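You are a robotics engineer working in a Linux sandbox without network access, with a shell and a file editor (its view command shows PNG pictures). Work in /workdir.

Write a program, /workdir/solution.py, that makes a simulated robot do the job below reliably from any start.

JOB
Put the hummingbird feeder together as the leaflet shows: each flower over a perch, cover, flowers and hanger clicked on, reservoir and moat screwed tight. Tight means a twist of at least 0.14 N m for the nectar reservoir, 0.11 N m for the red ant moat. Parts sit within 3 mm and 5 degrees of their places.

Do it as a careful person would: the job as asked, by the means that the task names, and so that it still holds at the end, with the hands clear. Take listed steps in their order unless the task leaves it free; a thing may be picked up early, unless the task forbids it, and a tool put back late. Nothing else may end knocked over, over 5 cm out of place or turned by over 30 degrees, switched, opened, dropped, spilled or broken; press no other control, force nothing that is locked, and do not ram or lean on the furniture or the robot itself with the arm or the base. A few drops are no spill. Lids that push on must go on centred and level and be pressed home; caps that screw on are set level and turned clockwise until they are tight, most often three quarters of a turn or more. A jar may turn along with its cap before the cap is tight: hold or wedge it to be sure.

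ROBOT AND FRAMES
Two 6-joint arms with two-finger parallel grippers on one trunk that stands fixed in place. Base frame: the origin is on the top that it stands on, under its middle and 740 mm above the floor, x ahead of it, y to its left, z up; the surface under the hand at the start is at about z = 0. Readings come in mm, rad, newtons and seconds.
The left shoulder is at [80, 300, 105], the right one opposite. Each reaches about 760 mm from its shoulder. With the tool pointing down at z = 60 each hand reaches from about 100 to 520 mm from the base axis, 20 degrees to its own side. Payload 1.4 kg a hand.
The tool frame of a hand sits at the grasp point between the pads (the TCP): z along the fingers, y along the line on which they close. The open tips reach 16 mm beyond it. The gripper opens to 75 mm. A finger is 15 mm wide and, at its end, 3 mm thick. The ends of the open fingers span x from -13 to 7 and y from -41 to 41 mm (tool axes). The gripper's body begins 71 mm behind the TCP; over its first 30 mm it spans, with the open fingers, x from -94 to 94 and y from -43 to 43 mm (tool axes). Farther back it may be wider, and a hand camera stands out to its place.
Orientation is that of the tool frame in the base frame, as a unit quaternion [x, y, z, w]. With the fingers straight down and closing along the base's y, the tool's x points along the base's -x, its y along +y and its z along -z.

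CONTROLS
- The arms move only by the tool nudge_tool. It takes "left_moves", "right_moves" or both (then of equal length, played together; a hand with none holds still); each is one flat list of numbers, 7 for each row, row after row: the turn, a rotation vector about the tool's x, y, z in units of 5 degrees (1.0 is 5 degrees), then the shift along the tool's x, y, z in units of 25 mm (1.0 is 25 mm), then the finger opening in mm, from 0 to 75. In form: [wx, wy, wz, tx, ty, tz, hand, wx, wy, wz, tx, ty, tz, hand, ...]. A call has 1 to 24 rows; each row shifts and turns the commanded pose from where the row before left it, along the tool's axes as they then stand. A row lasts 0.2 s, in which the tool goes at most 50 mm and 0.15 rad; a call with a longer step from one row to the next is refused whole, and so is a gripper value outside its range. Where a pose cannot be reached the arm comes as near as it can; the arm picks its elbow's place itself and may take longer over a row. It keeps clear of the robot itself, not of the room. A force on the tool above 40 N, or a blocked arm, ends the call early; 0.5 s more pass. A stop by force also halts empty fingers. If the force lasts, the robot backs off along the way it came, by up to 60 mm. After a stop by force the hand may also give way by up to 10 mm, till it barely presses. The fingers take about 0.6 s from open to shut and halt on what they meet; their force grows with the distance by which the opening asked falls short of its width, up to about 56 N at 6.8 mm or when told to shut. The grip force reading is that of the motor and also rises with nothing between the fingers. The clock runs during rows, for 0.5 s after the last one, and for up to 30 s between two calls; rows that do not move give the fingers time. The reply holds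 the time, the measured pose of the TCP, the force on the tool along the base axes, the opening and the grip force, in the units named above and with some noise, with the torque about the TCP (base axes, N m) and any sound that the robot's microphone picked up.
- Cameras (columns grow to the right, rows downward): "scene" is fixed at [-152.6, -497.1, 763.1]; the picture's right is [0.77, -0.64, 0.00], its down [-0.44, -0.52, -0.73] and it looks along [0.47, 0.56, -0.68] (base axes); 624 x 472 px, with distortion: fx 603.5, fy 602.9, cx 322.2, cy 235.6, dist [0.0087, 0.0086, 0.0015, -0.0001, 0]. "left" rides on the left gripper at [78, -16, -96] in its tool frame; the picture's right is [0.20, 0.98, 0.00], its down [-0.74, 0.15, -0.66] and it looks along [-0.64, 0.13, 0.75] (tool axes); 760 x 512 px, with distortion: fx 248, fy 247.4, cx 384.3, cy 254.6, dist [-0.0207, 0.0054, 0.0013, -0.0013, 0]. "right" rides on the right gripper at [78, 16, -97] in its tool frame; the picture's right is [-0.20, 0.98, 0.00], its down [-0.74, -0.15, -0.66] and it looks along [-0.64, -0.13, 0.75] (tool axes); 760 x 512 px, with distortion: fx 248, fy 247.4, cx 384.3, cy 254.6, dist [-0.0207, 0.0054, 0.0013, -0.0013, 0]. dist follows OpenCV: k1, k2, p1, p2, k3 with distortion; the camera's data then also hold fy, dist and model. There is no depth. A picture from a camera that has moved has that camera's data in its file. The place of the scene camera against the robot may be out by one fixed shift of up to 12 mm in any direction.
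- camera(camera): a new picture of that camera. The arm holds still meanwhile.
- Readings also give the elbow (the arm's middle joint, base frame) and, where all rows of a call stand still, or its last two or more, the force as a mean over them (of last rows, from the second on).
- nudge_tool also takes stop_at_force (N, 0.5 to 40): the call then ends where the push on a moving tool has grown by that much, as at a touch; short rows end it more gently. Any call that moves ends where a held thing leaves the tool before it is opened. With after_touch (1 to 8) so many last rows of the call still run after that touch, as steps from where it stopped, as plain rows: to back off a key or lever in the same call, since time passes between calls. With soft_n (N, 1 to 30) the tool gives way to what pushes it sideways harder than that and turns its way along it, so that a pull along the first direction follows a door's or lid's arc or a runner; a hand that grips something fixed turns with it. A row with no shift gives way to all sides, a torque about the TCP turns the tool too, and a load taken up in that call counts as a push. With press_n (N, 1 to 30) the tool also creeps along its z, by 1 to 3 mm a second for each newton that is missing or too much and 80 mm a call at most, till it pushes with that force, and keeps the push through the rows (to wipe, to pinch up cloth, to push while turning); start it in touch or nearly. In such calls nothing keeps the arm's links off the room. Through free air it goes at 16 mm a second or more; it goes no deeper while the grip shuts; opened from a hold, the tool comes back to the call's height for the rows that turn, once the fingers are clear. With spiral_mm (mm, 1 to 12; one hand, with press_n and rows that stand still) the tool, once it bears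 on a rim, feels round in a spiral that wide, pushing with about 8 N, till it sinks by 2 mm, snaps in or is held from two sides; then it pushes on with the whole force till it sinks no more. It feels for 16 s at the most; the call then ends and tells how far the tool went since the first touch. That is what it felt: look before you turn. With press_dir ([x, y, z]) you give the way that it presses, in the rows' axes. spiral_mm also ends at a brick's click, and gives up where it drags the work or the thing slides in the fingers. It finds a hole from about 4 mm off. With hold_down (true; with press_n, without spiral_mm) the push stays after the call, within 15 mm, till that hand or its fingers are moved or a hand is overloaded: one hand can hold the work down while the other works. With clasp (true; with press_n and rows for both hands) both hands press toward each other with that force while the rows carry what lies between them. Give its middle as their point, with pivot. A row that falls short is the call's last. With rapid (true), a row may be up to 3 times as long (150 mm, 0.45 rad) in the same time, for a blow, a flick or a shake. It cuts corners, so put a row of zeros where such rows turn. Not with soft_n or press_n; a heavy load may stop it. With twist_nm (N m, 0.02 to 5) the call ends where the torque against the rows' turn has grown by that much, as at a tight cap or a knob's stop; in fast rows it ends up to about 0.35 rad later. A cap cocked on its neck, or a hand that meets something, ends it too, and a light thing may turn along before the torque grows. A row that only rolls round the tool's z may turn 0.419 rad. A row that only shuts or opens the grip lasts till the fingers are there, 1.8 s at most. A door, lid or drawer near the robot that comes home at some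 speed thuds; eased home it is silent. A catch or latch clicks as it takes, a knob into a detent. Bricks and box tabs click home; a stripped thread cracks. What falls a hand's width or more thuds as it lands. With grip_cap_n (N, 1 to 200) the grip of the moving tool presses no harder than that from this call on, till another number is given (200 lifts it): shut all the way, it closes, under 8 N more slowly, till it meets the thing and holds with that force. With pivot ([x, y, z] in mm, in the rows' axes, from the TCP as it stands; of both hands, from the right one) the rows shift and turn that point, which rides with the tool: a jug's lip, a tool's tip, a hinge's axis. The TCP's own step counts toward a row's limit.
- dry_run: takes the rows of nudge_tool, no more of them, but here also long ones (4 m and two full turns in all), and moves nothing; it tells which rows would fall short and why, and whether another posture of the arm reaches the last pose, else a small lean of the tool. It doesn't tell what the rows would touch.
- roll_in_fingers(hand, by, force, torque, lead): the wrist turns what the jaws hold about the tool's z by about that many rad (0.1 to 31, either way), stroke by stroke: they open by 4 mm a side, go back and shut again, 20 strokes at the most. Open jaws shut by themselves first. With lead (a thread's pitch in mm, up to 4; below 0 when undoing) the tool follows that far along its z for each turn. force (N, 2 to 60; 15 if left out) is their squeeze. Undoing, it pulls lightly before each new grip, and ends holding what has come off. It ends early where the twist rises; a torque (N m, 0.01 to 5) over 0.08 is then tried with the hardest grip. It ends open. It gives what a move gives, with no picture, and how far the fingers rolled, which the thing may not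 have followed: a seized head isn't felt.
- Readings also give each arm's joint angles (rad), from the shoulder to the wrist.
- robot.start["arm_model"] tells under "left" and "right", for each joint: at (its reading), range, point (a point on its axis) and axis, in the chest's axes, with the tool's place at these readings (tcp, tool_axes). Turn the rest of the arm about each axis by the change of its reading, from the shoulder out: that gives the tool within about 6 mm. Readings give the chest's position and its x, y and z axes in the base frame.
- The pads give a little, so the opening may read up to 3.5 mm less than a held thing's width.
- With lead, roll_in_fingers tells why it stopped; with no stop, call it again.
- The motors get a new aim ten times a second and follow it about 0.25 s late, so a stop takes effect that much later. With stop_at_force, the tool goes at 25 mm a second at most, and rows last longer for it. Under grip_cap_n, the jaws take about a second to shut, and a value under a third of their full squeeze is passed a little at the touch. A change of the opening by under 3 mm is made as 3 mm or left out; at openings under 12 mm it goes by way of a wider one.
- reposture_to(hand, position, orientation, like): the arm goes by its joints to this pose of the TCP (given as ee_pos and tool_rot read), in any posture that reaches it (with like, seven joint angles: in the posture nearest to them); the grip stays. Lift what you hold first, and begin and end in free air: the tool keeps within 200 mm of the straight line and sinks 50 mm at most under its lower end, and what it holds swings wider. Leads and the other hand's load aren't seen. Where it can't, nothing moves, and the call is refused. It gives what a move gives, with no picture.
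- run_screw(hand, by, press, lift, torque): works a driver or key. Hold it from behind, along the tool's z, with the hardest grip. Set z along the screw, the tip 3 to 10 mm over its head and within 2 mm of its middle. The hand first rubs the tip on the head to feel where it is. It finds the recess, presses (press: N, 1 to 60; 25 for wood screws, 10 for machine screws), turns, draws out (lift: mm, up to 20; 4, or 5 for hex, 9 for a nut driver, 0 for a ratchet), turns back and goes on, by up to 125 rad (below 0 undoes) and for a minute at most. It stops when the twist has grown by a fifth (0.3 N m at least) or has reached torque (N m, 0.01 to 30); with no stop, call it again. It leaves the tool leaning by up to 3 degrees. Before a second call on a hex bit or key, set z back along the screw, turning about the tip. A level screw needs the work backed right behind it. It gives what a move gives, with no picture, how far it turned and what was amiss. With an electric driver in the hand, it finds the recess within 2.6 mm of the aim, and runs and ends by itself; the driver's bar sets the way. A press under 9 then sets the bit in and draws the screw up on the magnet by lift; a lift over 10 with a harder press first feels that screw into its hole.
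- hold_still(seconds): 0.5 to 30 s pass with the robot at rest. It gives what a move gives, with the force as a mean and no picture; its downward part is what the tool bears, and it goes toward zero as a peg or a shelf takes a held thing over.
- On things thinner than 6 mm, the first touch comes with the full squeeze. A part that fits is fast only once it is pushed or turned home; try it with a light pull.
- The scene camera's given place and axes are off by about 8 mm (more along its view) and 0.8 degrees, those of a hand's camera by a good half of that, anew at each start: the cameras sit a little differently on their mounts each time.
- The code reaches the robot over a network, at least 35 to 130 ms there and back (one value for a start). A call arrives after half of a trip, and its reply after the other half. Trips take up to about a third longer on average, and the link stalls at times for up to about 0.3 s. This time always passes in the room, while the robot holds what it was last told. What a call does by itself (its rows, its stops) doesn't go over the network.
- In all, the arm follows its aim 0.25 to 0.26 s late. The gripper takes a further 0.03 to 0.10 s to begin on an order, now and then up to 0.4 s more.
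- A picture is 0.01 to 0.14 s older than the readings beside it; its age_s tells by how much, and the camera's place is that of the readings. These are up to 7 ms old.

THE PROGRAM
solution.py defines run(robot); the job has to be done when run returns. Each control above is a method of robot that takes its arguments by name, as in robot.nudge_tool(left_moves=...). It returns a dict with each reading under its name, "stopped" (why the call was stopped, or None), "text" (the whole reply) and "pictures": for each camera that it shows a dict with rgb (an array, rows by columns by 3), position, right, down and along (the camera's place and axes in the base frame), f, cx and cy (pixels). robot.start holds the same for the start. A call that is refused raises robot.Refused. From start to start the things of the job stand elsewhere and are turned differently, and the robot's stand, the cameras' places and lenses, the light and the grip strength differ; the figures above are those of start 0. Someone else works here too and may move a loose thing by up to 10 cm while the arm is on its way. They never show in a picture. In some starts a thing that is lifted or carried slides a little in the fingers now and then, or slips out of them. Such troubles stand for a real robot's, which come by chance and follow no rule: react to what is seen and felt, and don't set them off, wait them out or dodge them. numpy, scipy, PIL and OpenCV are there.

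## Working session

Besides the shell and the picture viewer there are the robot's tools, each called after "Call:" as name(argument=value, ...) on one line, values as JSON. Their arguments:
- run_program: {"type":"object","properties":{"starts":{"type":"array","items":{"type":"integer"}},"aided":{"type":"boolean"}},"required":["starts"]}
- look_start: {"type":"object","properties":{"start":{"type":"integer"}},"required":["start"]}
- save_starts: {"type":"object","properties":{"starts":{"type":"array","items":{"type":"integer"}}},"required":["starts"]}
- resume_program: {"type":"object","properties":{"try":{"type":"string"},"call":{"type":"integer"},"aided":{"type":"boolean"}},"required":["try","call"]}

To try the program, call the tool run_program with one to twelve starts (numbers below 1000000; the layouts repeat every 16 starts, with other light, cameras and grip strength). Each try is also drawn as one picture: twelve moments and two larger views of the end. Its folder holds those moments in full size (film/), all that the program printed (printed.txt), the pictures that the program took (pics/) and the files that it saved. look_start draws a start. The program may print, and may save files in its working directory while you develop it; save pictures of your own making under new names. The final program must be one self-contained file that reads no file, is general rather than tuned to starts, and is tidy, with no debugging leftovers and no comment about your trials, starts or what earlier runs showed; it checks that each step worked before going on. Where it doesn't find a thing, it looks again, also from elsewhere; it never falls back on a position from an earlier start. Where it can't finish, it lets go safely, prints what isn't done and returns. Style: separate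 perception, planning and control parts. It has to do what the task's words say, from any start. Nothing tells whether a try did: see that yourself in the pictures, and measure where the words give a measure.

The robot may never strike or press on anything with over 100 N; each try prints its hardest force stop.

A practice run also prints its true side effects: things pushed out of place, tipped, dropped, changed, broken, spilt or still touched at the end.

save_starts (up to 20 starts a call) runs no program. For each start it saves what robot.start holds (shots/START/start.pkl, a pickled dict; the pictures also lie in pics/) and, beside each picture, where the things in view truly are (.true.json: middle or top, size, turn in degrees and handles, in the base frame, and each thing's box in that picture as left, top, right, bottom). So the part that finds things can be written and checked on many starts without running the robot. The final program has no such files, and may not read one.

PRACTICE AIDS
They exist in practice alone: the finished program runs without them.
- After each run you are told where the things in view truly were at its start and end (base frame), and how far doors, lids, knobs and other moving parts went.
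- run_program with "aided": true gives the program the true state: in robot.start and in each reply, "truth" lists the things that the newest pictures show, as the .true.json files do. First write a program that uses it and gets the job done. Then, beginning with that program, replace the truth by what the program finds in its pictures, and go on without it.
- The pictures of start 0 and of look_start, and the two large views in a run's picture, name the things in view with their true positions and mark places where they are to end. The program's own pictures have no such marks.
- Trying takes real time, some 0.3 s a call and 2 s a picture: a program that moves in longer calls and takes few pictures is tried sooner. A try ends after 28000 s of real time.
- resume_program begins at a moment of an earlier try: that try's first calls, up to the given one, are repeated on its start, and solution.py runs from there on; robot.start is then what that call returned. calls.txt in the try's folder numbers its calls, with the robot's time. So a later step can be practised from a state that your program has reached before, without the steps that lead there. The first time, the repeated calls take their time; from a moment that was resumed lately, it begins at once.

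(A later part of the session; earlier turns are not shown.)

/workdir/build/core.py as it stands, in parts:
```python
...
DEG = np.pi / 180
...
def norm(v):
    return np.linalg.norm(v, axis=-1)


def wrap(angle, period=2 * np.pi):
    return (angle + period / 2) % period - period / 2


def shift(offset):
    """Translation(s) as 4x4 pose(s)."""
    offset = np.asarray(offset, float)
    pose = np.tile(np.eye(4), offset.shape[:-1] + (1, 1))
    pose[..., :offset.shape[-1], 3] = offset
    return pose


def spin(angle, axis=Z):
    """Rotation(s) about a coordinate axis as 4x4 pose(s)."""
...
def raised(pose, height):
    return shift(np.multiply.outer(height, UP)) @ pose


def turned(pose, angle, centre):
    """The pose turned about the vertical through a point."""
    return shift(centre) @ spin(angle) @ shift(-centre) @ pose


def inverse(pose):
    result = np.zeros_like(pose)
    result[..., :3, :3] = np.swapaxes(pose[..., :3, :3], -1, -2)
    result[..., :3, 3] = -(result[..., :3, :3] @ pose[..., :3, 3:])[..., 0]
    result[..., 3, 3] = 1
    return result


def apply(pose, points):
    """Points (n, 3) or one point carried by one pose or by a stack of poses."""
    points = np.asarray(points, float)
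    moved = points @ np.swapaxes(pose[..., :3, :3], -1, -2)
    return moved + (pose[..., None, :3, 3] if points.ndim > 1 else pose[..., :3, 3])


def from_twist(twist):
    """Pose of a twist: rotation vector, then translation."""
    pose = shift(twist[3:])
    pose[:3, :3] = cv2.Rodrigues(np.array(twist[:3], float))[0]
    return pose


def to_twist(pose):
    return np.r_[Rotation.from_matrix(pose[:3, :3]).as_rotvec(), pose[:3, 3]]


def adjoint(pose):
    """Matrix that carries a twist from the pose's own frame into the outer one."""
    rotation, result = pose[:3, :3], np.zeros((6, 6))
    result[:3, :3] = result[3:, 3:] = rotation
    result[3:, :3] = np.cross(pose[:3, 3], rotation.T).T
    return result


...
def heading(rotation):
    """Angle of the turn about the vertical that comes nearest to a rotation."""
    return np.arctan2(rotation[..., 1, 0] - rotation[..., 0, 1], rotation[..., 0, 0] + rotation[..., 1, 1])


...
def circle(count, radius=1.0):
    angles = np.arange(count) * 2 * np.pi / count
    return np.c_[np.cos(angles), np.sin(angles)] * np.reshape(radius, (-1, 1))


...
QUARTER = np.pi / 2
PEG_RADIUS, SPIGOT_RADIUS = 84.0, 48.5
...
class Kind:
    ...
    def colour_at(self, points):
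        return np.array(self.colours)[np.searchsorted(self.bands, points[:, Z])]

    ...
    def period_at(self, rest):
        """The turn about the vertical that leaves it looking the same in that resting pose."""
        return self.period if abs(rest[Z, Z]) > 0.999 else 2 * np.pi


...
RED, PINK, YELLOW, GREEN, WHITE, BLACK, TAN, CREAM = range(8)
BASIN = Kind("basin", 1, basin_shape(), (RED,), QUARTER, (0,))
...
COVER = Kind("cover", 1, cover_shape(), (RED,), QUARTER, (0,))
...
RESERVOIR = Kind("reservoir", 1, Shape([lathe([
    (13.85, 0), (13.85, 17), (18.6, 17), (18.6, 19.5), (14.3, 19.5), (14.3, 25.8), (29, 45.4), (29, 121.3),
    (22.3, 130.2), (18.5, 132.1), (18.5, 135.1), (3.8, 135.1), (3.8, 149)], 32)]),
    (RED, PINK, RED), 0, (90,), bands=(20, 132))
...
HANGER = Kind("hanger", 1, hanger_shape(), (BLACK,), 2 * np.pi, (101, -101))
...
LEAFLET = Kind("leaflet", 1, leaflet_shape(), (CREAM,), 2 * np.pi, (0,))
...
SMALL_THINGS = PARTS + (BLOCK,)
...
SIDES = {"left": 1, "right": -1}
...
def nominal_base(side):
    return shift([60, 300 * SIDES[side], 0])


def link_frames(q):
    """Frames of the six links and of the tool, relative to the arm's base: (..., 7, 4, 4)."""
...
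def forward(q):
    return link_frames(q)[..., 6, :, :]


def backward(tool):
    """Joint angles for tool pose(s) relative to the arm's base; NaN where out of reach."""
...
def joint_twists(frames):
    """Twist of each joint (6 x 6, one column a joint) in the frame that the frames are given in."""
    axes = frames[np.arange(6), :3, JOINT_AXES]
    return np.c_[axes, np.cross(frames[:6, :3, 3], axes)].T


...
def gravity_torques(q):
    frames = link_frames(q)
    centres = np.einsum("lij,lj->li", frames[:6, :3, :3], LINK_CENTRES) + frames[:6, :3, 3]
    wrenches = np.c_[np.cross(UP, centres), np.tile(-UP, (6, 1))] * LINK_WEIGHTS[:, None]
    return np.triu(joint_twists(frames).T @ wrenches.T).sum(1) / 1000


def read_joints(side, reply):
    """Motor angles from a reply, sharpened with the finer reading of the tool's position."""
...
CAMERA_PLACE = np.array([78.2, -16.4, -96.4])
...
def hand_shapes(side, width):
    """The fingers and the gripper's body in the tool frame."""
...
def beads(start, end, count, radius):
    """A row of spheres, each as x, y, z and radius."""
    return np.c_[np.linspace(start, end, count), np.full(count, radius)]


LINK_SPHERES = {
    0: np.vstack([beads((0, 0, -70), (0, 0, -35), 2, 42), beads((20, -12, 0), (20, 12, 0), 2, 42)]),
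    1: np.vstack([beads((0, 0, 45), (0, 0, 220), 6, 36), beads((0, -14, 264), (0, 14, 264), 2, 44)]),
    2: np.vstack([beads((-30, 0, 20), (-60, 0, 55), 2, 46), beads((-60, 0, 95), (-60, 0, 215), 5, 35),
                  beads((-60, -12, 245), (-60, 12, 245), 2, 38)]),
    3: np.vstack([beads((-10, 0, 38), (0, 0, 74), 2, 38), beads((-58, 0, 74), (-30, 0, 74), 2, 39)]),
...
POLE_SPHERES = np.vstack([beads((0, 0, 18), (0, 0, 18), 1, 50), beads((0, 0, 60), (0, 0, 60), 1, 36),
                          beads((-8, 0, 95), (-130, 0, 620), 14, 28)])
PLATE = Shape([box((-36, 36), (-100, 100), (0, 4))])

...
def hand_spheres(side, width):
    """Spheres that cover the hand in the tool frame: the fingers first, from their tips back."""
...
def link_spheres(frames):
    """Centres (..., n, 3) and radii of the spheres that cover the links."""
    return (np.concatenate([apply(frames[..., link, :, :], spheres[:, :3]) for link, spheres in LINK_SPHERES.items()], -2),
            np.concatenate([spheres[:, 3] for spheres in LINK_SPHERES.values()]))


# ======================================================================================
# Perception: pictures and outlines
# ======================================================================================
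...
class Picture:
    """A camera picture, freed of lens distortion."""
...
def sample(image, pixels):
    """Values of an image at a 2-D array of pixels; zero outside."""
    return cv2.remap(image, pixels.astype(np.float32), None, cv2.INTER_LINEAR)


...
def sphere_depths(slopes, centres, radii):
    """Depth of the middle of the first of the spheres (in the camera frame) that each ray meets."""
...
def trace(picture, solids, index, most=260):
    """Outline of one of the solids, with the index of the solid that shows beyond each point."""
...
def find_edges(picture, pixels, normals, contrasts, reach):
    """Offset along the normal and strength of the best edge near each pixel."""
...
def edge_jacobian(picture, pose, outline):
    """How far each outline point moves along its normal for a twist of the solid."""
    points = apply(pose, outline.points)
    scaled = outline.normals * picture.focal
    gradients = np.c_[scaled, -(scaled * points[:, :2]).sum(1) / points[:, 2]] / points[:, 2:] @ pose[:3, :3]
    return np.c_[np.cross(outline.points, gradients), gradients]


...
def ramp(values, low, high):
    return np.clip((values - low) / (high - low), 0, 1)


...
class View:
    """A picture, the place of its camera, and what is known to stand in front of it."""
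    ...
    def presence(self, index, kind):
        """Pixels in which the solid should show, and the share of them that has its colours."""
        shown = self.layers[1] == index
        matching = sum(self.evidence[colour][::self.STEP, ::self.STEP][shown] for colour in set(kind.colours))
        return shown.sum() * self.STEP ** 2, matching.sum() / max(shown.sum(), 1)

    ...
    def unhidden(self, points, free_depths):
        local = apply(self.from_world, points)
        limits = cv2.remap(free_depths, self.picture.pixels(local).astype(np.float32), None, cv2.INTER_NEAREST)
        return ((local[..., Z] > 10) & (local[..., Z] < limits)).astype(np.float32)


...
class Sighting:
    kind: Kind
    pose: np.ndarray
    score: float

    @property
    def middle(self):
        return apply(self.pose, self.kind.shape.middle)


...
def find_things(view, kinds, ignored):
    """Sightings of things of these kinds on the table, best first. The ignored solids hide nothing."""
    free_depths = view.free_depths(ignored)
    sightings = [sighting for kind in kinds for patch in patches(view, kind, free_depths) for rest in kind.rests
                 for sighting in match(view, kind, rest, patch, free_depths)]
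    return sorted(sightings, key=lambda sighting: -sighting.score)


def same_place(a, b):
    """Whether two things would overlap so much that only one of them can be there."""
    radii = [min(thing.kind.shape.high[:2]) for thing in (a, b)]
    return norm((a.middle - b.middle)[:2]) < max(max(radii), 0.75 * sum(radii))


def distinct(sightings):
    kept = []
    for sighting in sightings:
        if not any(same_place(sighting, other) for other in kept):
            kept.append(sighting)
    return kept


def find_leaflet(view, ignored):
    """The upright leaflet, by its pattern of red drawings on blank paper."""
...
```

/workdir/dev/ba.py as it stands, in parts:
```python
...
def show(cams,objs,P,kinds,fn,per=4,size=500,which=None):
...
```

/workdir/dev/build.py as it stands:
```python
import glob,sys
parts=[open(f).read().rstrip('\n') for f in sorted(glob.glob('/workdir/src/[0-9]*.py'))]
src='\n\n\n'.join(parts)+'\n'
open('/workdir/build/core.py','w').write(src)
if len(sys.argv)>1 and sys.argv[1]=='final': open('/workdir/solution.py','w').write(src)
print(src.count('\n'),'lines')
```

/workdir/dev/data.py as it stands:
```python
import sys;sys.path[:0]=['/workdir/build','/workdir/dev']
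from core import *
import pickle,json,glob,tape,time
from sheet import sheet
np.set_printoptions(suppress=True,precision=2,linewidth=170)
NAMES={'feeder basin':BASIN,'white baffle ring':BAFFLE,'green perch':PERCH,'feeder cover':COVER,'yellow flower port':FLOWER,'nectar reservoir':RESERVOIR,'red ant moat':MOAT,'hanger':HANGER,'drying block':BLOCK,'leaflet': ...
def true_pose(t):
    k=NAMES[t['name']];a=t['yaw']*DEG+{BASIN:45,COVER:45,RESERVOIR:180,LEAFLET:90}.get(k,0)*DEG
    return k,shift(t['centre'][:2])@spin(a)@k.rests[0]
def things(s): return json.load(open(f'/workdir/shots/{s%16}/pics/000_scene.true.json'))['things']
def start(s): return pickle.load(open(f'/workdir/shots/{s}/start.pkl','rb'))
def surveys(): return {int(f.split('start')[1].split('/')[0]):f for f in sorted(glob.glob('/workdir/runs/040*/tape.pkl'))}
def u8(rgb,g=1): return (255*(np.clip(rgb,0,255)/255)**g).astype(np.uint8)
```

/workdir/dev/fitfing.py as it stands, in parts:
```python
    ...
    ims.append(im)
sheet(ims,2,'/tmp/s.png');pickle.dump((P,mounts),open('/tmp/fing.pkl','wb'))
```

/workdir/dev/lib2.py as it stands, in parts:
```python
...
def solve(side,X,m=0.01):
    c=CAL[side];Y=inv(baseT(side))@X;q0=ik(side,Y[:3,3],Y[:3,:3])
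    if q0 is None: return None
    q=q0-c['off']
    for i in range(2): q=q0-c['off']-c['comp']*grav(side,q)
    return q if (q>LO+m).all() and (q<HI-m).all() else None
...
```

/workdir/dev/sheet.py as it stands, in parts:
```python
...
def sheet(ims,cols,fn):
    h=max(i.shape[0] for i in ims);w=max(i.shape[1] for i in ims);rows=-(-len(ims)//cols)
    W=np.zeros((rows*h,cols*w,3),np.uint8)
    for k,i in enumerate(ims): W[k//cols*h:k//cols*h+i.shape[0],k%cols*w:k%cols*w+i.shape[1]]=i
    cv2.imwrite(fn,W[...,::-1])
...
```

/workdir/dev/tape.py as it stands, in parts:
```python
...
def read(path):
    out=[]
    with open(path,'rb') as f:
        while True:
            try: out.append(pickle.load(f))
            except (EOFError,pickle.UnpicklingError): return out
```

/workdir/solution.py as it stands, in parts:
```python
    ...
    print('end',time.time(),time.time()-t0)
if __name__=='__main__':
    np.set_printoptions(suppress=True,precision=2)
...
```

```bash
cd /workdir && export OMP_NUM_THREADS=1 && python3 - <<'E'
s=open('src/30_kinematics.py').read()
s=s.replace("""                          beads((-8, 0, 95), (-130, 0, 620), 14, 28)])""","""                          beads((-13, 0, 95), (-165, 0, 547), 14, 26), beads((-160, 0, 590), (-115, 0, 650), 2, 60)])""")
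open('src/30_kinematics.py','w').write(s)
s=open('src/45_search.py').read()
s+='''

def cover_turn(view, pose):
    """The turn of the cover that puts its spigots on their dark holes, if these show clearly."""
    turns = np.arange(-45, 45) * DEG
    angles = turns[:, None, None] + np.arange(4)[:, None] * QUARTER + np.array([0, -0.15, 0.15])
    points = apply(pose @ spin(angles.reshape(len(turns), -1)), [SPIGOT_RADIUS, 0, 22])
    light = sample(view.picture.rgb[..., 0], view.pixels(points)).reshape(angles.shape)
    shown = view.unhidden(raised(shift(points), 4)[..., :3, 3], view.free_depths([])).reshape(angles.shape).all(2)
    darkness = (np.log((light[..., 1:].min(2) + 10) / (light[..., 0] + 10)).clip(-0.1, 0.5) * shown).sum(1)
    best = darkness.argmax()
    rivals = darkness[abs(wrap(turns - turns[best], QUARTER)) > 12 * DEG]
    return turns[best] if darkness[best] > 2 * rivals.max().clip(0) + 0.25 else None


def colour_search(view, things, pivot, spread, free_depths, random):
    """The motion about a pivot that lays things (kind, pose) best on their colours.

    The motion is drawn from twists with the given spread, in ever narrower rounds.
    """
    clouds = []
    for kind, pose in things:
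        samples = kind.shape.samples(round(kind.shape.radius / 6, 1))
        samples = samples[random.permutation(len(samples))[:60]]
        clouds.append((apply(inverse(pivot) @ pose, samples), kind.colour_at(samples)))
    elite = np.zeros((1, 6))
    for narrowing in (1, 0.3, 0.1, 0.03):
        twists = elite[random.integers(len(elite), size=2500)] + random.normal(size=(2500, 6)) * spread * narrowing
        motions = shift(twists[:, 3:])
        motions[:, :3, :3] = Rotation.from_rotvec(twists[:, :3]).as_matrix()
        scores = -0.01 * norm(twists / (spread + 1e-9)) ** 2
        for cloud, colours in clouds:
            points = apply(pivot @ motions, cloud)
            pixels, shown = view.pixels(points), view.unhidden(points, free_depths)
            matching = sum(sample(view.evidence[colour], pixels) * (colours == colour) for colour in set(colours))
            scores += ((matching * shown).sum(1) + 4) / (shown.sum(1) + 8)
        order = np.argsort(-scores)
        elite = twists[order[:25]]
    return pivot @ motions[order[0]] @ inverse(pivot)
'''
open('src/45_search.py','w').write(s)
E
cat > src/50_filter.py <<'E'
# ======================================================================================
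# Perception: the filter that holds the places of arms, cameras and things together
# ======================================================================================


def variances(*deviations):
    return np.diag(np.concatenate([np.atleast_1d(values) for values in deviations]).astype(float) ** 2)


def spread_about(pose, pivot, deviations):
    """Covariance of a pose's own twist, from deviations about and along the axes of a pivot frame."""
    carry = adjoint(inverse(pose) @ pivot)
    return carry @ variances(deviations) @ carry.T


class Belief:
    """The joint uncertainty of all unknowns: a Kalman filter on small corrections."""

    def __init__(self):
        self.unknowns, self.cov = [], np.zeros((0, 0))

    def add(self, unknown, cov):
        unknown.belief, unknown.span = self, slice(len(self.cov), len(self.cov) + len(cov))
        self.unknowns.append(unknown)
        self.cov = np.pad(self.cov, (0, len(cov)))
        self.loosen(unknown.span, cov)

    def loosen(self, span, cov, keep=1.0):
        self.cov[span] *= keep
        self.cov[:, span] *= keep
        self.cov[span, span] += cov

    def fuse(self, measure):
        """Takes in a measurement: a function that gives its whitened rows and its misfit."""
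        total = np.zeros(len(self.cov))
        for _ in range(3):
            rows, misfit = measure()
            gain = np.linalg.solve(rows @ self.cov @ rows.T + np.eye(len(rows)), rows @ self.cov).T
            step = gain @ (misfit + rows @ total) - total
            total += step
            for unknown in self.unknowns:
                unknown.correct(step[unknown.span])
        kept = np.eye(len(self.cov)) - gain @ rows
        self.cov = kept @ self.cov @ kept.T + gain @ gain.T


def surprise(cov, misfit):
    """Negative log-likelihood of a misfit, but for a constant."""
    return 0.5 * (misfit @ np.linalg.solve(cov, misfit) + np.linalg.slogdet(cov)[1])


class Placement:
    """An uncertain pose, in the world or riding on a parent."""

    def __init__(self, belief, pose, cov, parent=None):
        self.pose, self.parent = pose, parent
        belief.add(self, cov)

    @property
    def world(self):
        return self.parent.world @ self.pose if self.parent else self.pose

    def correct(self, step):
        self.pose = self.pose @ from_twist(step)

    def jacobian(self):
        """Its own twist for each correction of the unknowns."""
        rows = np.zeros((6, len(self.belief.cov)))
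        rows[:, self.span] = np.eye(6)
        return rows + adjoint(inverse(self.pose)) @ self.parent.jacobian() if self.parent else rows

    def seen_from(self, other):
        """Its pose relative to another placement, and the jacobian of that."""
        pose = inverse(other.world) @ self.world
        return pose, self.jacobian() - adjoint(inverse(pose)) @ other.jacobian()


class ArmModel:
    """Turns motor readings into the true place of an arm. Like a placement, it stands for the tool."""
    SLOP = np.array([0.06, 0.06, 0.08, 0.15, 0.15, 0.15]) * DEG

    def __init__(self, belief, side, start):
        self.side, self.motors, self.width = side, read_joints(side, start), start[side + "_grip_width"]
        self.base = Placement(belief, nominal_base(side), variances([0.8 * DEG] * 3, [7, 7, 5]))
        self.offsets, self.slop = np.zeros(6), np.zeros(6)
        self.compliance = np.array([0.05, 0.05, 0.15, 0.6, 1.2, 1.2]) * DEG
        belief.add(self, variances(np.array([1.5, 1.5, 1.5, 2.5, 2.5, 3.5]) * DEG,
                                   np.array([0, 0.06, 0.15, 0.4, 0.6, 0]) * DEG, self.SLOP))
        self.slop_span = slice(self.span.stop - 6, self.span.stop)

    def correct(self, step):
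        self.offsets, self.compliance, self.slop = (self.offsets, self.compliance, self.slop) + step.reshape(3, 6)

    def move_to(self, motors):
        """What the model leaves unexplained changes as the joints move."""
        keep = np.exp(-norm(motors - self.motors) / 0.6)
        self.belief.loosen(self.slop_span, variances(self.SLOP) * (1 - keep ** 2), keep)
        self.motors, self.slop = motors, self.slop * keep

    def errors(self, angles):
        return self.offsets + self.slop + self.compliance * gravity_torques(angles)

    def motors_for(self, angles):
        return angles - self.errors(angles - self.errors(angles))

    @property
    def angles(self):
        return self.motors + self.errors(self.motors)

    @property
    def world(self):
        return self.base.world @ forward(self.angles)

    def jacobian(self):
        frames = link_frames(self.angles)
        to_tool = adjoint(inverse(frames[6]))
        rows, twists = to_tool @ self.base.jacobian(), to_tool @ joint_twists(frames)
        rows[:, self.span] = np.c_[twists, twists * gravity_torques(self.motors), twists]
        return rows

    def spheres(self):
        """Spheres over the links and the hand's body, as it stands."""
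        frames = self.base.world @ link_frames(self.angles)
        hand = hand_spheres(self.side, 0)[FINGER_SPHERES:]
        return np.r_[np.c_[link_spheres(frames)], np.c_[apply(frames[6], hand[:, :3]), hand[:, 3]]]


# Colours in Lab, for the step to expect across an edge.
LAB = {RED: (45, 55, 35), PINK: (70, 14, 4), YELLOW: (80, -10, 70), GREEN: (45, -32, 22), WHITE: (90, 0, 1),
       BLACK: (15, 0, 0), TAN: (62, 8, 28), CREAM: (80, 1, 5), None: (62, 0, -1)}


def contrast(inside, outside):
    step = np.subtract(LAB[outside], LAB[inside]) * [0.3, 1, 1]
    return step / norm(step) if norm(step) > 3 else np.zeros(3)


@dataclass
class Fit:
    """Poses of some solids in the camera frame, measured on their outlines."""
    poses: list
    rows: np.ndarray      # whitened weights on the stacked twists of the poses
    offsets: np.ndarray   # what is left of the whitened misfit at these poses
    support: np.ndarray   # for each solid, the share of its silhouette that lies on edges
    detail: np.ndarray    # the same for all its edges, inner ones included


def visible_outline(view, solids, index, kinds):
    """A solid's outline clear of the arms, and the colour step to expect across each point."""
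    outline = trace(view.picture, solids, index)
    points = apply(solids[index][1], outline.points)
    outline = outline[sphere_depths(points[:, :2] / points[:, 2:], *view.spheres) > points[:, 2]]
    if kinds[index] is None:
        outline = outline[outline.behind < 0]
    colours = kinds[index].colour_at(outline.points) if kinds[index] else np.full(len(outline), BLACK)
    beyond = [kind.colours[len(kind.colours) // 2] if kind else BLACK for kind in kinds] + [None]
    steps = {(colour, other): contrast(colour, beyond[other]) * (other != index)
             for colour, other in set(zip(colours, outline.behind))}
    return outline, np.array([steps[pair] for pair in zip(colours, outline.behind)]).reshape(-1, 3)


def edge_equations(picture, pose, outline, contrasts, reach):
    """Normal equations for the twist that lays an outline on the edges, and which points lie there."""
    points = apply(pose, outline.points)
    scale = picture.focal[0] / np.median(points[:, Z])
    offsets, strengths = find_edges(picture, picture.pixels(points), outline.normals, contrasts, reach)
    outer = contrasts.any(1)
    weights = ramp(strengths, 1, 7) / (1 + (offsets / max(reach / 3, 0.6)) ** 2) * np.where(outer, 1, 0.6)
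    weights *= min(0.35, 40 / len(outline)) / (0.4 ** 2 + (0.15 * scale) ** 2)
    rows = np.c_[edge_jacobian(picture, pose, outline), outer, offsets]
    normal = rows.T @ (rows * weights[:, None])
    normal -= np.outer(normal[6], normal[6]) / (normal[6, 6] + 0.35 ** -2)
    return normal[:6, :6], normal[:6, 7], (abs(offsets) < 1 + 0.3 * scale) & (strengths > 2)


def fit_outlines(view, solids, kinds, indices, prior, reach):
    """Fits some of the solids to the picture's edges, under a prior covariance on their stacked twists."""
    solids, starts, size = list(solids), [solids[index][1] for index in indices], 6 * len(indices)
    twists, support, detail = np.zeros(size), np.zeros(len(indices)), np.zeros(len(indices))
    reaches = np.r_[reach, np.round(np.geomspace(reach, 2, 5))]
    for step, reach in enumerate(reaches):
        for index, start, twist in zip(indices, starts, twists.reshape(-1, 6)):
            solids[index] = solids[index][0], start @ from_twist(twist)
        if step % 4 == 0:
            outlines = [visible_outline(view, solids, index, kinds) for index in indices]
        information, pull = np.zeros((size, size)), np.zeros(size)
        for k, (index, (outline, contrasts)) in enumerate(zip(indices, outlines)):
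            if len(outline) >= 12:
                own = slice(6 * k, 6 * k + 6)
                information[own, own], pull[own], on_edge = edge_equations(
                    view.picture, solids[index][1], outline, contrasts, reach)
                outer = contrasts.any(1)
                support[k], detail[k] = (on_edge[outer].sum() + 3 * on_edge.mean()) / (outer.sum() + 3), on_edge.mean()
        twists = prior @ np.linalg.solve(np.eye(size) + information @ prior, pull + information @ twists)
    rows, offsets = np.zeros((size, size)), np.zeros(size)
    for k, index in enumerate(indices):
        (shape, pose), own = solids[index], slice(6 * k, 6 * k + 6)
        blur = 0.1 + 0.002 * shape.radius + 0.25 * norm(apply(pose, shape.middle)) / view.picture.focal[0]
        floor = spread_about(np.eye(4), shift(shape.middle), [blur / shape.radius + 0.002] * 3 + [blur] * 3)
        limited = np.linalg.solve(np.eye(6) + information[own, own] @ floor, np.c_[information[own, own], pull[own]])
        values, vectors = np.linalg.eigh((limited[:, :6] + limited[:, :6].T) / 2)
        roots = np.sqrt(values.clip(1e-9)) * (support[k] > SUPPORTED)
        rows[own, own], offsets[own] = roots[:, None] * vectors.T, vectors.T @ limited[:, 6] * roots / values.clip(1e-9)
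    return Fit([solids[index][1] for index in indices], rows, offsets, support, detail)


SUPPORTED = 0.62
E
cat > src/55_world.py <<'E'
# ======================================================================================
# Perception: the world as the cameras show it
# ======================================================================================

ON_TABLE = np.array([0.004, 0.004, 0, 0, 0, 0.15])
GLIDE = np.array([0, 0, 0.1, 4, 4, 0])
SLIDE = np.array([0.03, 0.08, 0.03, 3, 0.5, 3])


class Body(Placement):
    """A thing on the table, in a hand, or fitted on the basin."""

    def __init__(self, belief, kind):
        super().__init__(belief, np.eye(4), np.zeros((6, 6)))
        self.kind = kind
        self.confirmed = False       # a hand camera has matched its outline
        self.turn_known = kind is not COVER
        self.seen = False            # its outline matched in the newest picture
        self.unsettled = False       # just let go on the feeder and not yet measured there

    @property
    def middle(self):
        return apply(self.world, self.kind.shape.middle)

    @property
    def root(self):
        return self.parent.root if isinstance(self.parent, Body) and not self.unsettled else self

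    def pivot(self, pose=None):
        """The frame about which it would slide: the tool's in a hand, else upright at its middle."""
        if isinstance(self.parent, ArmModel):
            return self.parent.world
        return shift(apply(self.world if pose is None else pose, self.kind.shape.middle))

    def anchor(self, parent, pose, deviations):
        """Puts it afresh at a pose in the world, riding on a parent from now on."""
        self.parent, self.pose = parent, inverse(parent.world) @ pose if parent else pose
        self.belief.loosen(self.span, spread_about(pose, self.pivot(), deviations), keep=0)

    def play(self):
        """Covariance of what may have happened to it unnoticed."""
        if self.unsettled:
            return spread_about(self.world, self.pivot(), [0.05, 0.05, 0.05, 1.5, 1.5, 2])
        return spread_about(self.world, self.pivot(), SLIDE if self.parent else GLIDE)


class World:
    """Keeps track of the arms and of all things, picture by picture."""

    def __init__(self, start):
        self.belief, self.bodies, self.random = Belief(), [], np.random.default_rng(0)
        self.arms = {side: ArmModel(self.belief, side, start) for side in SIDES}
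        self.hands = {side: Placement(self.belief, np.eye(4), np.zeros((6, 6)), arm) for side, arm in self.arms.items()}
        pictures = {name: Picture(name, start["pictures"][name]) for name in ("scene", *SIDES)}
        self.cameras = {"scene": Placement(self.belief, pictures["scene"].stated_pose,
                                           variances([0.9 * DEG] * 3, [10, 10, 14]))}
        self.stated_mounts, self.stated_shifts, self.finger_fits = {}, {}, dict.fromkeys(SIDES, 0)
        for side, arm in self.arms.items():
            tool, stated = nominal_base(side) @ forward(arm.motors), pictures[side].stated_pose
            mount = inverse(tool) @ stated
            mount[:3, 3] = CAMERA_PLACE * [1, SIDES[side], 1]
            self.stated_mounts[side], self.stated_shifts[side] = mount, (tool @ mount - stated)[:3, 3]
            self.cameras[side] = Placement(self.belief, mount, variances([0.5 * DEG] * 3, [3, 3.5, 6]), arm)
        for name, picture in pictures.items():
            self.observe(picture)

    def of_kind(self, kind):
        return [body for body in self.bodies if body.kind is kind]

    def missing(self):
        return [kind for kind in (LEAFLET, *SMALL_THINGS)
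                if sum(body.confirmed for body in self.of_kind(kind)) < kind.count]

    def carried_by(self, parent):
        """The things that ride on an arm or on a thing, directly or not."""
        riders = [body for body in self.bodies if body.parent is parent]
        return riders + [rider for body in riders for rider in self.carried_by(body)]

    def forget(self, body):
        self.bodies.remove(body)

    def uncertainty(self, body, other):
        """Deviation of a body's middle relative to another placement, in its worst direction."""
        rows = (adjoint(shift(-body.kind.shape.middle)) @ body.seen_from(other)[1])[3:]
        return np.sqrt(np.linalg.eigvalsh(rows @ self.belief.cov @ rows.T)[-1])

    def view(self, picture, evidence=None):
        """The view of a picture. Its solids are the bodies, then fingers, palms and base plates."""
        solids = [(body.kind.shape, body.world) for body in self.bodies]
        solids += [(hand_shapes(side, round(max(arm.width, 1), 1))[piece], arm.world)
                   for piece in (0, 1) for side, arm in self.arms.items()]
        solids += [(PLATE, arm.base.world) for arm in self.arms.values()]
        spheres = [POLE_SPHERES] + [arm.spheres() for side, arm in self.arms.items() if side != picture.camera]
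        if picture.camera in SIDES:
            spheres.append(self.arms[picture.camera].spheres()[:UPPER_SPHERES])
        view = View(picture, self.cameras[picture.camera].world, solids, np.vstack(spheres) + [0, 0, 0, 3], evidence)
        view.bodies, view.kinds = list(self.bodies), [body.kind for body in self.bodies] + [None] * 6
        return view

    def observe(self, picture):
        """Takes in a picture: corrects the arm and the things, and looks for what isn't where it was."""
        side = picture.camera
        if side in SIDES:
            stated = shift(self.stated_shifts[side]) @ picture.stated_pose @ inverse(self.stated_mounts[side])
            motors = backward(inverse(nominal_base(side)) @ stated)
            if abs(motors - self.arms[side].motors).max() < 0.05:
                self.arms[side].move_to(motors)
        view = self.view(picture)
        if side in SIDES and self.finger_fits[side] < 4 and self.arms[side].width > 60:
            self.fit_fingers(view)
            view = self.view(picture, view.evidence)
        camera = self.cameras[side].jacobian()[:3]
        if side not in SIDES or np.trace(camera @ self.belief.cov @ camera.T) > (1.6 * DEG) ** 2:
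            self.register(view)
            view = self.view(picture, view.evidence)
        doubted = self.follow(view)
        if doubted or self.missing():
            self.discover(self.view(picture, view.evidence), doubted)

    # Measurements

    def outline_measure(self, camera, members, fit):
        def measure():
            poses, jacobians = zip(*[member.seen_from(camera) for member in members])
            twists = np.concatenate([to_twist(inverse(pose) @ fitted) for pose, fitted in zip(poses, fit.poses)])
            return fit.rows @ np.vstack(jacobians), fit.rows @ twists + fit.offsets
        return measure

    def bearing_measure(self, view, body, sighting, looseness=1.0):
        """The direction in which a body's middle was sighted."""
        camera, middle = self.cameras[view.picture.camera], body.kind.shape.middle
        sighted = apply(view.from_world, sighting.middle)
        across = np.linalg.svd(sighted[None])[2][1:]
        noise = looseness * (1.5 + 0.06 * body.kind.shape.radius + norm(sighted) / view.picture.focal[0])

        def measure():
            pose, jacobian = body.seen_from(camera)
            rows = across @ pose[:3, :3] @ (adjoint(shift(-middle)) @ jacobian)[3:]
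            return rows / noise, -across @ apply(pose, middle) / noise
        return measure

    def fuse(self, measures):
        if measures:
            self.belief.fuse(lambda: map(np.concatenate, zip(*[measure() for measure in measures])))

    def fit_fingers(self, view):
        """The fingers' outline tells how the camera sits on the hand."""
        side = view.picture.camera
        camera, hand, index = self.cameras[side], self.hands[side], len(view.bodies) + list(SIDES).index(side)
        jacobian = hand.seen_from(camera)[1]
        solids = list(view.solids)
        for reach in (14, 8) if not self.finger_fits[side] else (4,):
            fit = fit_outlines(view, solids, view.kinds, [index], 9 * jacobian @ self.belief.cov @ jacobian.T, reach)
            solids[index], solids[index + 2] = (solids[index][0], fit.poses[0]), (solids[index + 2][0], fit.poses[0])
        if fit.support[0] > SUPPORTED:
            self.finger_fits[side] += 1
            self.fuse([self.outline_measure(camera, [hand], fit)])

    def register(self, view):
        """Finds the camera's place roughly, by pairing sightings with the things known so far."""
        loose = [body for body in view.bodies if not body.parent and not self.carried_by(body)]
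        ignored = [view.bodies.index(body) for body in loose if body.kind is not LEAFLET]
        sightings = [sighting for sighting in distinct(find_things(view, {body.kind for body in loose} - {LEAFLET},
                                                                   ignored)) if sighting.score > 0.6][:16]
        if self.of_kind(LEAFLET):
            sightings = [found for found in [find_leaflet(view, ignored)] if found.score > 1.5] + sightings
        options = [(number, body) for number, sighting in enumerate(sightings) for body in loose
                   if (body.kind is sighting.kind or {body.kind, sighting.kind} == {BASIN, COVER})
                   and norm(body.middle - sighting.middle) < 60 + 0.25 * norm(sighting.middle - view.eye)]
        if not options:
            return
        measures = [self.bearing_measure(view, body, sightings[number], 1.5) for number, body in options]
        rows, misfit = map(np.concatenate, zip(*[measure() for measure in measures]))
        cov = rows @ self.belief.cov @ rows.T + np.eye(len(rows))

        def cost(chosen):
            picked = (2 * np.array(chosen, int)[:, None] + [0, 1]).ravel()
            return surprise(cov[np.ix_(picked, picked)], misfit[picked]) - sum(
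                7 if options[k][1].kind is sightings[options[k][0]].kind else 5 for k in chosen)
        beam = [()]
        for number in range(len(sightings)):
            beam += [chosen + (k,) for chosen in beam for k, (other, body) in enumerate(options)
                     if other == number and all(options[taken][1] is not body for taken in chosen)]
            beam = sorted(beam, key=cost)[:25]
        self.fuse([measures[k] for k in beam[0]])

    # Following known things

    def size_in(self, view, thing):
        """A thing's radius in pixels."""
        return thing.kind.shape.radius * view.picture.focal[0] / norm(thing.middle - view.eye)

    def fit_group(self, view, root, members, motion=np.eye(4)):
        """Fits a thing and what sits on it, starting from their expected poses moved by a motion."""
        camera = self.cameras[view.picture.camera]
        jacobian = np.vstack([member.seen_from(camera)[1] for member in members])
        prior = jacobian @ self.belief.cov @ jacobian.T
        turned_by = np.sqrt(np.trace(prior[3:6, 3:6])) * view.picture.focal[0] / norm(root.middle - view.eye)
        prior = 4 * prior + jacobian[:, root.span] @ root.play() @ jacobian[:, root.span].T
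        solids = [(shape, view.from_world @ motion @ view.camera @ pose if body and body.root is root else pose)
                  for (shape, pose), body in zip(view.solids, view.bodies + [None] * 6)]
        reach = np.clip(round(2 * turned_by), 4, np.clip(self.size_in(view, root) // 2, 4, 12))
        return fit_outlines(view, solids, view.kinds, [view.bodies.index(member) for member in members], prior, reach)

    def search_group(self, view, root, members):
        """Looks farther round for a thing in a hand or for the feeder. Returns a motion and a fit."""
        held = isinstance(root.parent, ArmModel)
        free_depths = view.free_depths([index for index, body in enumerate(view.bodies) if body.root is root])
        spreads = [3 * SLIDE, 8 * SLIDE] if held else [np.array([0.1, 0.1, 0.2, 4, 4, 7])] if root.unsettled else [
            3 * GLIDE, 14 * GLIDE]
        for spread in spreads:
            motion = colour_search(view, [(member.kind, member.world) for member in members], root.pivot(), spread,
                                   free_depths, self.random)
            fit = self.fit_group(view, root, members, motion)
            if np.median(fit.support) > SUPPORTED + 0.08:
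                return motion, fit
        return None, None

    def follow(self, view):
        """Measures the things that should show. Returns those that don't seem to be in their places."""
        camera, near = self.cameras[view.picture.camera], view.picture.camera in SIDES
        groups, doubted = {}, []
        for index, body in enumerate(view.bodies):
            body.seen = False
            pixels, share = view.presence(index, body.kind)
            size = self.size_in(view, body)
            body.absent = pixels > max(60, 0.4 * size ** 2) and share < 0.3 and body.kind is not LEAFLET
            if near and size > 9 and pixels > max(80, 0.25 * size ** 2):
                groups.setdefault(body.root, []).append(body)
            elif body.absent and not body.parent:
                doubted.append(body)
        measures = {}
        for root, members in groups.items():
            fit = self.fit_group(view, root, members)
            if np.median(fit.support) < SUPPORTED + 0.08 or members[0].absent:
                if root.parent or self.carried_by(root):
                    motion, found = self.search_group(view, root, members)
                    if found and np.median(found.support) > np.median(fit.support) + 0.05:
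                        fit = found
                        root.pose = root.pose @ inverse(root.world) @ motion @ root.world
                        self.belief.loosen(root.span, 4 * root.play())
                elif root.kind is not LEAFLET:
                    doubted.append(root)
                    continue
            for member, support in zip(members, fit.support):
                member.seen = support > SUPPORTED
                member.absent &= not member.seen
            if fit.rows.any():
                measures[root] = self.outline_measure(camera, members, fit)
        if measures:
            self.explain(measures, self.arms[view.picture.camera])
            self.fuse(list(measures.values()))
        for body in view.bodies:
            if body.seen and not body.confirmed:
                doubted.append(body)
            if body.seen and body.kind is COVER:
                self.index_cover(self.view(view.picture, view.evidence), body)
        return doubted

    def explain(self, measures, arm):
        """Loosens the things that must have moved, or the arm if it must have given way."""
        rows, misfit = map(np.concatenate, zip(*[measure() for measure in measures.values()]))
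        cov = rows @ self.belief.cov @ rows.T + np.eye(len(rows))
        causes = [(root.span, root.play()) for root in measures] + [(arm.slop_span, variances(6 * arm.SLOP))]
        while causes:
            widened = [cov + rows[:, span] @ play @ rows[:, span].T for span, play in causes]
            best = np.argmin([surprise(option, misfit) for option in widened])
            if surprise(widened[best], misfit) + 3 > surprise(cov, misfit):
                break
            cov = widened[best]
            self.belief.loosen(*causes.pop(best))

    def index_cover(self, view, cover):
        """The cover's outline is round; its spigots tell how it is turned."""
        turn = cover_turn(view, cover.world)
        if turn is not None and (not cover.turn_known or abs(turn) > 5 * DEG) and not isinstance(cover.parent, Body):
            cover.pose, cover.turn_known = cover.pose @ spin(turn), True
            self.belief.loosen(cover.span, variances([0, 0, 2 * DEG, 0, 0, 0]))

    # Finding things anew

    def check_sighting(self, view, sighting, ignored):
        """Fits a sighted thing to the edges."""
        kept = [index for index in range(len(view.solids)) if index not in ignored]
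        solids = [view.solids[index] for index in kept] + [(sighting.kind.shape, view.from_world @ sighting.pose)]
        camera = adjoint(inverse(solids[-1][1])) @ self.cameras[view.picture.camera].jacobian()
        prior = camera @ self.belief.cov @ camera.T + spread_about(sighting.pose, shift(sighting.middle),
                                                                   GLIDE + 3 * ON_TABLE)
        return fit_outlines(view, solids, [view.kinds[index] for index in kept] + [sighting.kind], [len(kept)], prior,
                            np.clip(self.size_in(view, sighting) // 5, 3, 10))

    def discover(self, view, doubted):
        """Looks for missing and doubted things among the colours that nothing known accounts for."""
        camera, near = self.cameras[view.picture.camera], view.picture.camera in SIDES
        open_cases = [body for body in view.bodies if (body in doubted or not body.confirmed)
                      and body.kind is not LEAFLET and not self.carried_by(body)]
        ignored = [view.bodies.index(body) for body in open_cases]
        if not self.of_kind(LEAFLET):
            sighting = find_leaflet(view, ignored)
            if sighting.score > 1.8:
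                self.bodies.append(Body(self.belief, LEAFLET))
                self.bodies[-1].anchor(None, sighting.pose, ON_TABLE + [0, 0, 0.06, 80, 80, 0])
                self.fuse([self.bearing_measure(view, self.bodies[-1], sighting, 0.5)])
                view = self.view(view.picture, view.evidence)
        for leaflet in self.of_kind(LEAFLET):
            leaflet.confirmed |= leaflet.seen
        settled = [body for body in view.bodies if body not in open_cases]
        kinds = {body.kind for body in doubted} | set(self.missing())
        kinds |= {BASIN, COVER} if kinds & {BASIN, COVER} else set()
        sightings = [sighting for sighting in find_things(view, kinds - {LEAFLET}, ignored) if sighting.score > 0.55
                     and not any(same_place(sighting, body) for body in settled if not body.parent and body.seen)][:24]
        for sighting in sightings:
            if self.size_in(view, sighting) > (9 if near else 16):
                sighting.fit = self.check_sighting(view, sighting, ignored)
                sighting.score = (sighting.score + sighting.fit.support[0] + sighting.fit.detail[0]) / 3
        for sighting in distinct(sorted(sightings, key=lambda sighting: -sighting.score)):
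            sure = near and sighting.fit is not None and sighting.fit.support[0] > 0.75 and sighting.score > 0.72
            body = self.identify(sighting, open_cases, doubted, sure) if sighting.score > 0.66 else None
            if body is None:
                continue
            if body in open_cases:
                open_cases.remove(body)
            if body.seen and norm(body.middle - sighting.middle) < 6 and not body.confirmed:
                body.confirmed = sure
            elif sure:
                body.anchor(None, sighting.pose, ON_TABLE + [0, 0, 0.3, 60, 60, 0])
                body.confirmed, body.seen, body.absent, body.turn_known = True, True, False, body.kind is not COVER
                self.fuse([self.outline_measure(camera, [body], sighting.fit)])
            elif body.absent or norm(body.middle - sighting.middle) > 8 + 2 * self.uncertainty(body, camera):
                body.anchor(None, sighting.pose, ON_TABLE + [0, 0, 0.2, 80, 80, 0])
                body.confirmed, body.absent, body.turn_known = False, False, body.kind is not COVER
                self.fuse([self.bearing_measure(view, body, sighting)])
        for body in open_cases:
            complete = body.kind not in self.missing()
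            displaced = any(other.seen and not other.parent and same_place(body, other) for other in self.bodies
                            if other not in open_cases)
            if body.absent or (not body.confirmed and (complete or displaced)):
                self.forget(body)

    def identify(self, sighting, open_cases, doubted, sure):
        """The known thing that a sighting most likely is, or a new one if one of its kind is missing."""
        def distance(body):
            return norm(body.middle - sighting.middle)
        rivals = sorted((body for body in open_cases if body.kind is sighting.kind), key=distance)
        for body in rivals:
            if distance(body) < (140 if body in doubted and body.confirmed and (sure or body.absent) else 35):
                return body
        if sighting.kind not in self.missing() or len(rivals) > sighting.kind.count + 1 and not sure:
            return None
        self.bodies.append(Body(self.belief, sighting.kind))
        self.bodies[-1].absent = True
        return self.bodies[-1]
E
python3 - <<'E'
s=open('/workdir/src/45_search.py').read()
s=s.replace("    score: float\n","    score: float\n    fit: object = None\n")
open('/workdir/src/45_search.py','w').write(s)
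s=open('/workdir/src/55_world.py').read()
s=s.replace("        self.unsettled = False ","        self.absent = False          # its colour was not where it should have shown in the newest picture\n        self.unsettled = False ")
open('/workdir/src/55_world.py','w').write(s)
s=open('/workdir/src/30_kinematics.py').read()
s=s.replace("PLATE = Shape","UPPER_SPHERES = len(LINK_SPHERES[0]) + len(LINK_SPHERES[1])\nFINGER_SPHERES = 66\nPLATE = Shape")
open('/workdir/src/30_kinematics.py','w').write(s)
E
python3 dev/build.py; cat > dev/replay.py <<'E'
import sys;sys.path.insert(0,'/workdir/dev')
from data import *
import core
def compare(w,T,verbose=True):
    pairs=[];extra=[]
    for b in w.bodies:
        c=[(norm(apply(P,k.shape.middle)-b.middle),i) for i,(k,P) in enumerate(T) if k is b.kind];e,i=min(c)
        (pairs if e<70 else extra).append((b,T[i][1],i))
    C=[p for p in pairs if p[0].confirmed and p[0].kind is not LEAFLET];G=np.eye(4)
    if len(C)>2:
        A=np.array([p[0].middle for p in C])[:,:2];B=np.array([apply(p[1],p[0].kind.shape.middle) for p in C])[:,:2];a,b=A-A.mean(0),B-B.mean(0)
        G=shift(B.mean(0))@spin(np.arctan2((a[:,0]*b[:,1]-a[:,1]*b[:,0]).sum(),(a*b).sum()))@shift(-A.mean(0))
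    out=[]
    for b,P,i in sorted(pairs,key=lambda p:p[0].kind.name):
        e=norm(apply(G,b.middle)-apply(P,b.kind.shape.middle));per=b.kind.period_at(P);per=np.pi if b.kind in(RESERVOIR,HANGER) else per
        v=lambda M:np.arctan2(M[1,2],M[0,2]) if abs(P[2,2])<.9 else heading(M)
        dy=wrap(v(G@b.world)-v(P),per or 1e-9)/DEG
        out.append(f"{b.kind.name[:3]}{'' if b.confirmed else '?'}{e:.0f}"+(f'/{dy:.0f}°' if abs(dy)>3 else ''))
    got={p[2] for p in pairs}
    return ' '.join(out)+' | false: '+' '.join(b.kind.name[:3]+('!!' if b.confirmed else '') for b,_,_ in extra)+' | unseen: '+' '.join(k.name[:3] for i,(k,P) in enumerate(T) if i not in got)
def draw(w,pic,scale=1):
    v=w.view(pic);im=u8(cv2.resize(pic.rgb,None,fx=scale,fy=scale,interpolation=cv2.INTER_CUBIC),.75)
    for i,(sh,pose) in enumerate(v.solids[:-4]):
        o=trace(pic,v.solids,i);b=v.bodies[i] if i<len(v.bodies) else None
        col=(255,255,0) if b is None else (0,255,255) if b.seen else (0,0,255) if b.confirmed else (255,0,255)
        for u in pic.pixels(apply(pose,o.points)): cv2.circle(im,tuple((((u+.5)*scale-.5)*16).astype(int).tolist()),9,col,-1,cv2.LINE_AA,4)
    return im
def replay(s,verbose=False,show=()):
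    Tp=tape.read(surveys()[s]);T=[true_pose(t) for t in things(s)];t0=time.time();w=World(Tp[0][2]);k=0;ims=[]
    if verbose: print('start',f'{time.time()-t0:.1f}s',compare(w,T))
    if -1 in show: ims+=[draw(w,Picture(c,Tp[0][2]['pictures'][c])) for c in('scene','left','right')]
    for n,kw,d,_ in Tp[1:]:
        if n=='camera':
            t1=time.time();pic=Picture(kw['camera'],d['pictures'][kw['camera']]);w.observe(pic)
            if verbose: print(k,kw['camera'][0],f'{time.time()-t1:.1f}s',compare(w,T))
            if k in show: ims.append(draw(w,pic))
            k+=1
        else:
            for side,a in w.arms.items(): a.move_to(read_joints(side,d))
    print('S',s,f'{time.time()-t0:.0f}s',compare(w,T))
    if ims: sheet(ims,3,'/tmp/s.png')
    return w
if __name__=='__main__':
    if len(sys.argv)>1: replay(int(sys.argv[1]),True,eval(sys.argv[2]) if len(sys.argv)>2 else ())
    else:
        for s in surveys(): replay(s)
E
python3 -c "
import sys;sys.path.insert(0,'/workdir/build')
from core import *
print(len(hand_spheres('left',0)))"; python3 dev/replay.py 10 '[-1,0,2,3,8,9,11]' 2>&1 | cut -c1-220 | tail -30
```

```text
1431 lines
80
start 11.6s bas?5 cov1 dry0 flo?2 flo1 flo0 han?1 han?40/-52° lea3 moa?3 per?1 per?0 per?3 per0 | false: han | unseen: baf flo res
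0 l 1.7s bas?5 cov2/21° dry1 flo?2 flo2 flo0 han?1 han?39/-52° lea3 moa?3 per?2 per2 per?3 per0 | false: han | unseen: baf flo res
1 l 1.5s bas?5 cov2/9° dry1 flo?3 flo1 flo0 han?1 han?39/-52° lea3 moa?3 per?3 per2 per?3 per0 | false: han | unseen: baf flo res
2 s 6.2s bas?5 cov2/9° dry1 flo?2 flo1 flo0 flo?2 han?1 han?39/-52° han?32/68° lea3 moa?3 per?3 per2 per?3 per0 | false: han | unseen: baf res
3 l 1.5s bas1 cov3/10° dry0 flo2 flo1 flo1 flo?1 han1 lea3 moa2 per?3 per2 per?3 per0 | false:  | unseen: baf res
4 l 0.8s bas1 cov3/10° dry0 flo1 flo1 flo1 flo?1 han1 lea2 moa3 per1 per2 per2 per0 | false:  | unseen: baf res
5 s 3.4s bas1 cov3/10° dry0 flo1 flo1 flo1 flo?1 han1 lea2 moa2 per1 per2 per2 per0 res?4/3° | false:  | unseen: baf
6 l 0.8s bas1 cov3/10° dry0 flo1 flo1 flo1 flo?1 han1 lea2 moa3 per2 per2 per2 per0 res?4/3° | false:  | unseen: baf
7 l 0.5s bas1 cov3/10° dry0 flo1 flo0 flo1 flo?1 han1 lea2 moa3 per2 per2 per2 per0 | false:  | unseen: baf res
8 r 0.3s bas1 cov3/10° dry0 flo1 flo0 flo0 flo0 han0 lea2 moa0 per1 per2 per2 per0 | false:  | unseen: baf res
9 r 0.4s bas1 cov3/10° dry1 flo1 flo0 flo0 flo1 han0 lea2 moa0 per1 per2 per2 per0 | false:  | unseen: baf res
10 s 3.8s bas1 cov3/10° dry1 flo1 flo0 flo0 flo1 han0 lea2 moa0 per1 per2 per1 per0 | false:  | unseen: baf res
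11 r 1.1s bas1 cov3 dry1 flo2 flo1 flo0 flo1 han1 lea2 moa0 per1 per4 per1 per1 | false:  | unseen: baf res
12 r 0.5s bas1 cov3 dry1 flo1 flo1 flo0 flo1 han0 lea2 moa1 per0 per3 per1 per1 | false:  | unseen: baf res
13 s 4.3s bas1 cov3 dry1 flo1 flo1 flo0 flo1 han0 lea2 moa1 per0 per3 per1 per1 | false:  | unseen: baf res
14 r 0.3s bas0 cov3 dry1 flo1 flo0 flo0 flo1 han0 lea2 moa1 per0 per3 per1 per1 | false:  | unseen: baf res
15 r 0.4s bas0 cov3 dry1 flo1 flo1 flo0 flo1 han0 lea2 moa1 per0 per3 per1 per1 | false:  | unseen: baf res
S 10 40s bas0 cov3 dry1 flo1 flo1 flo0 flo1 han0 lea2 moa1 per0 per3 per1 per1 | false:  | unseen: baf res
```

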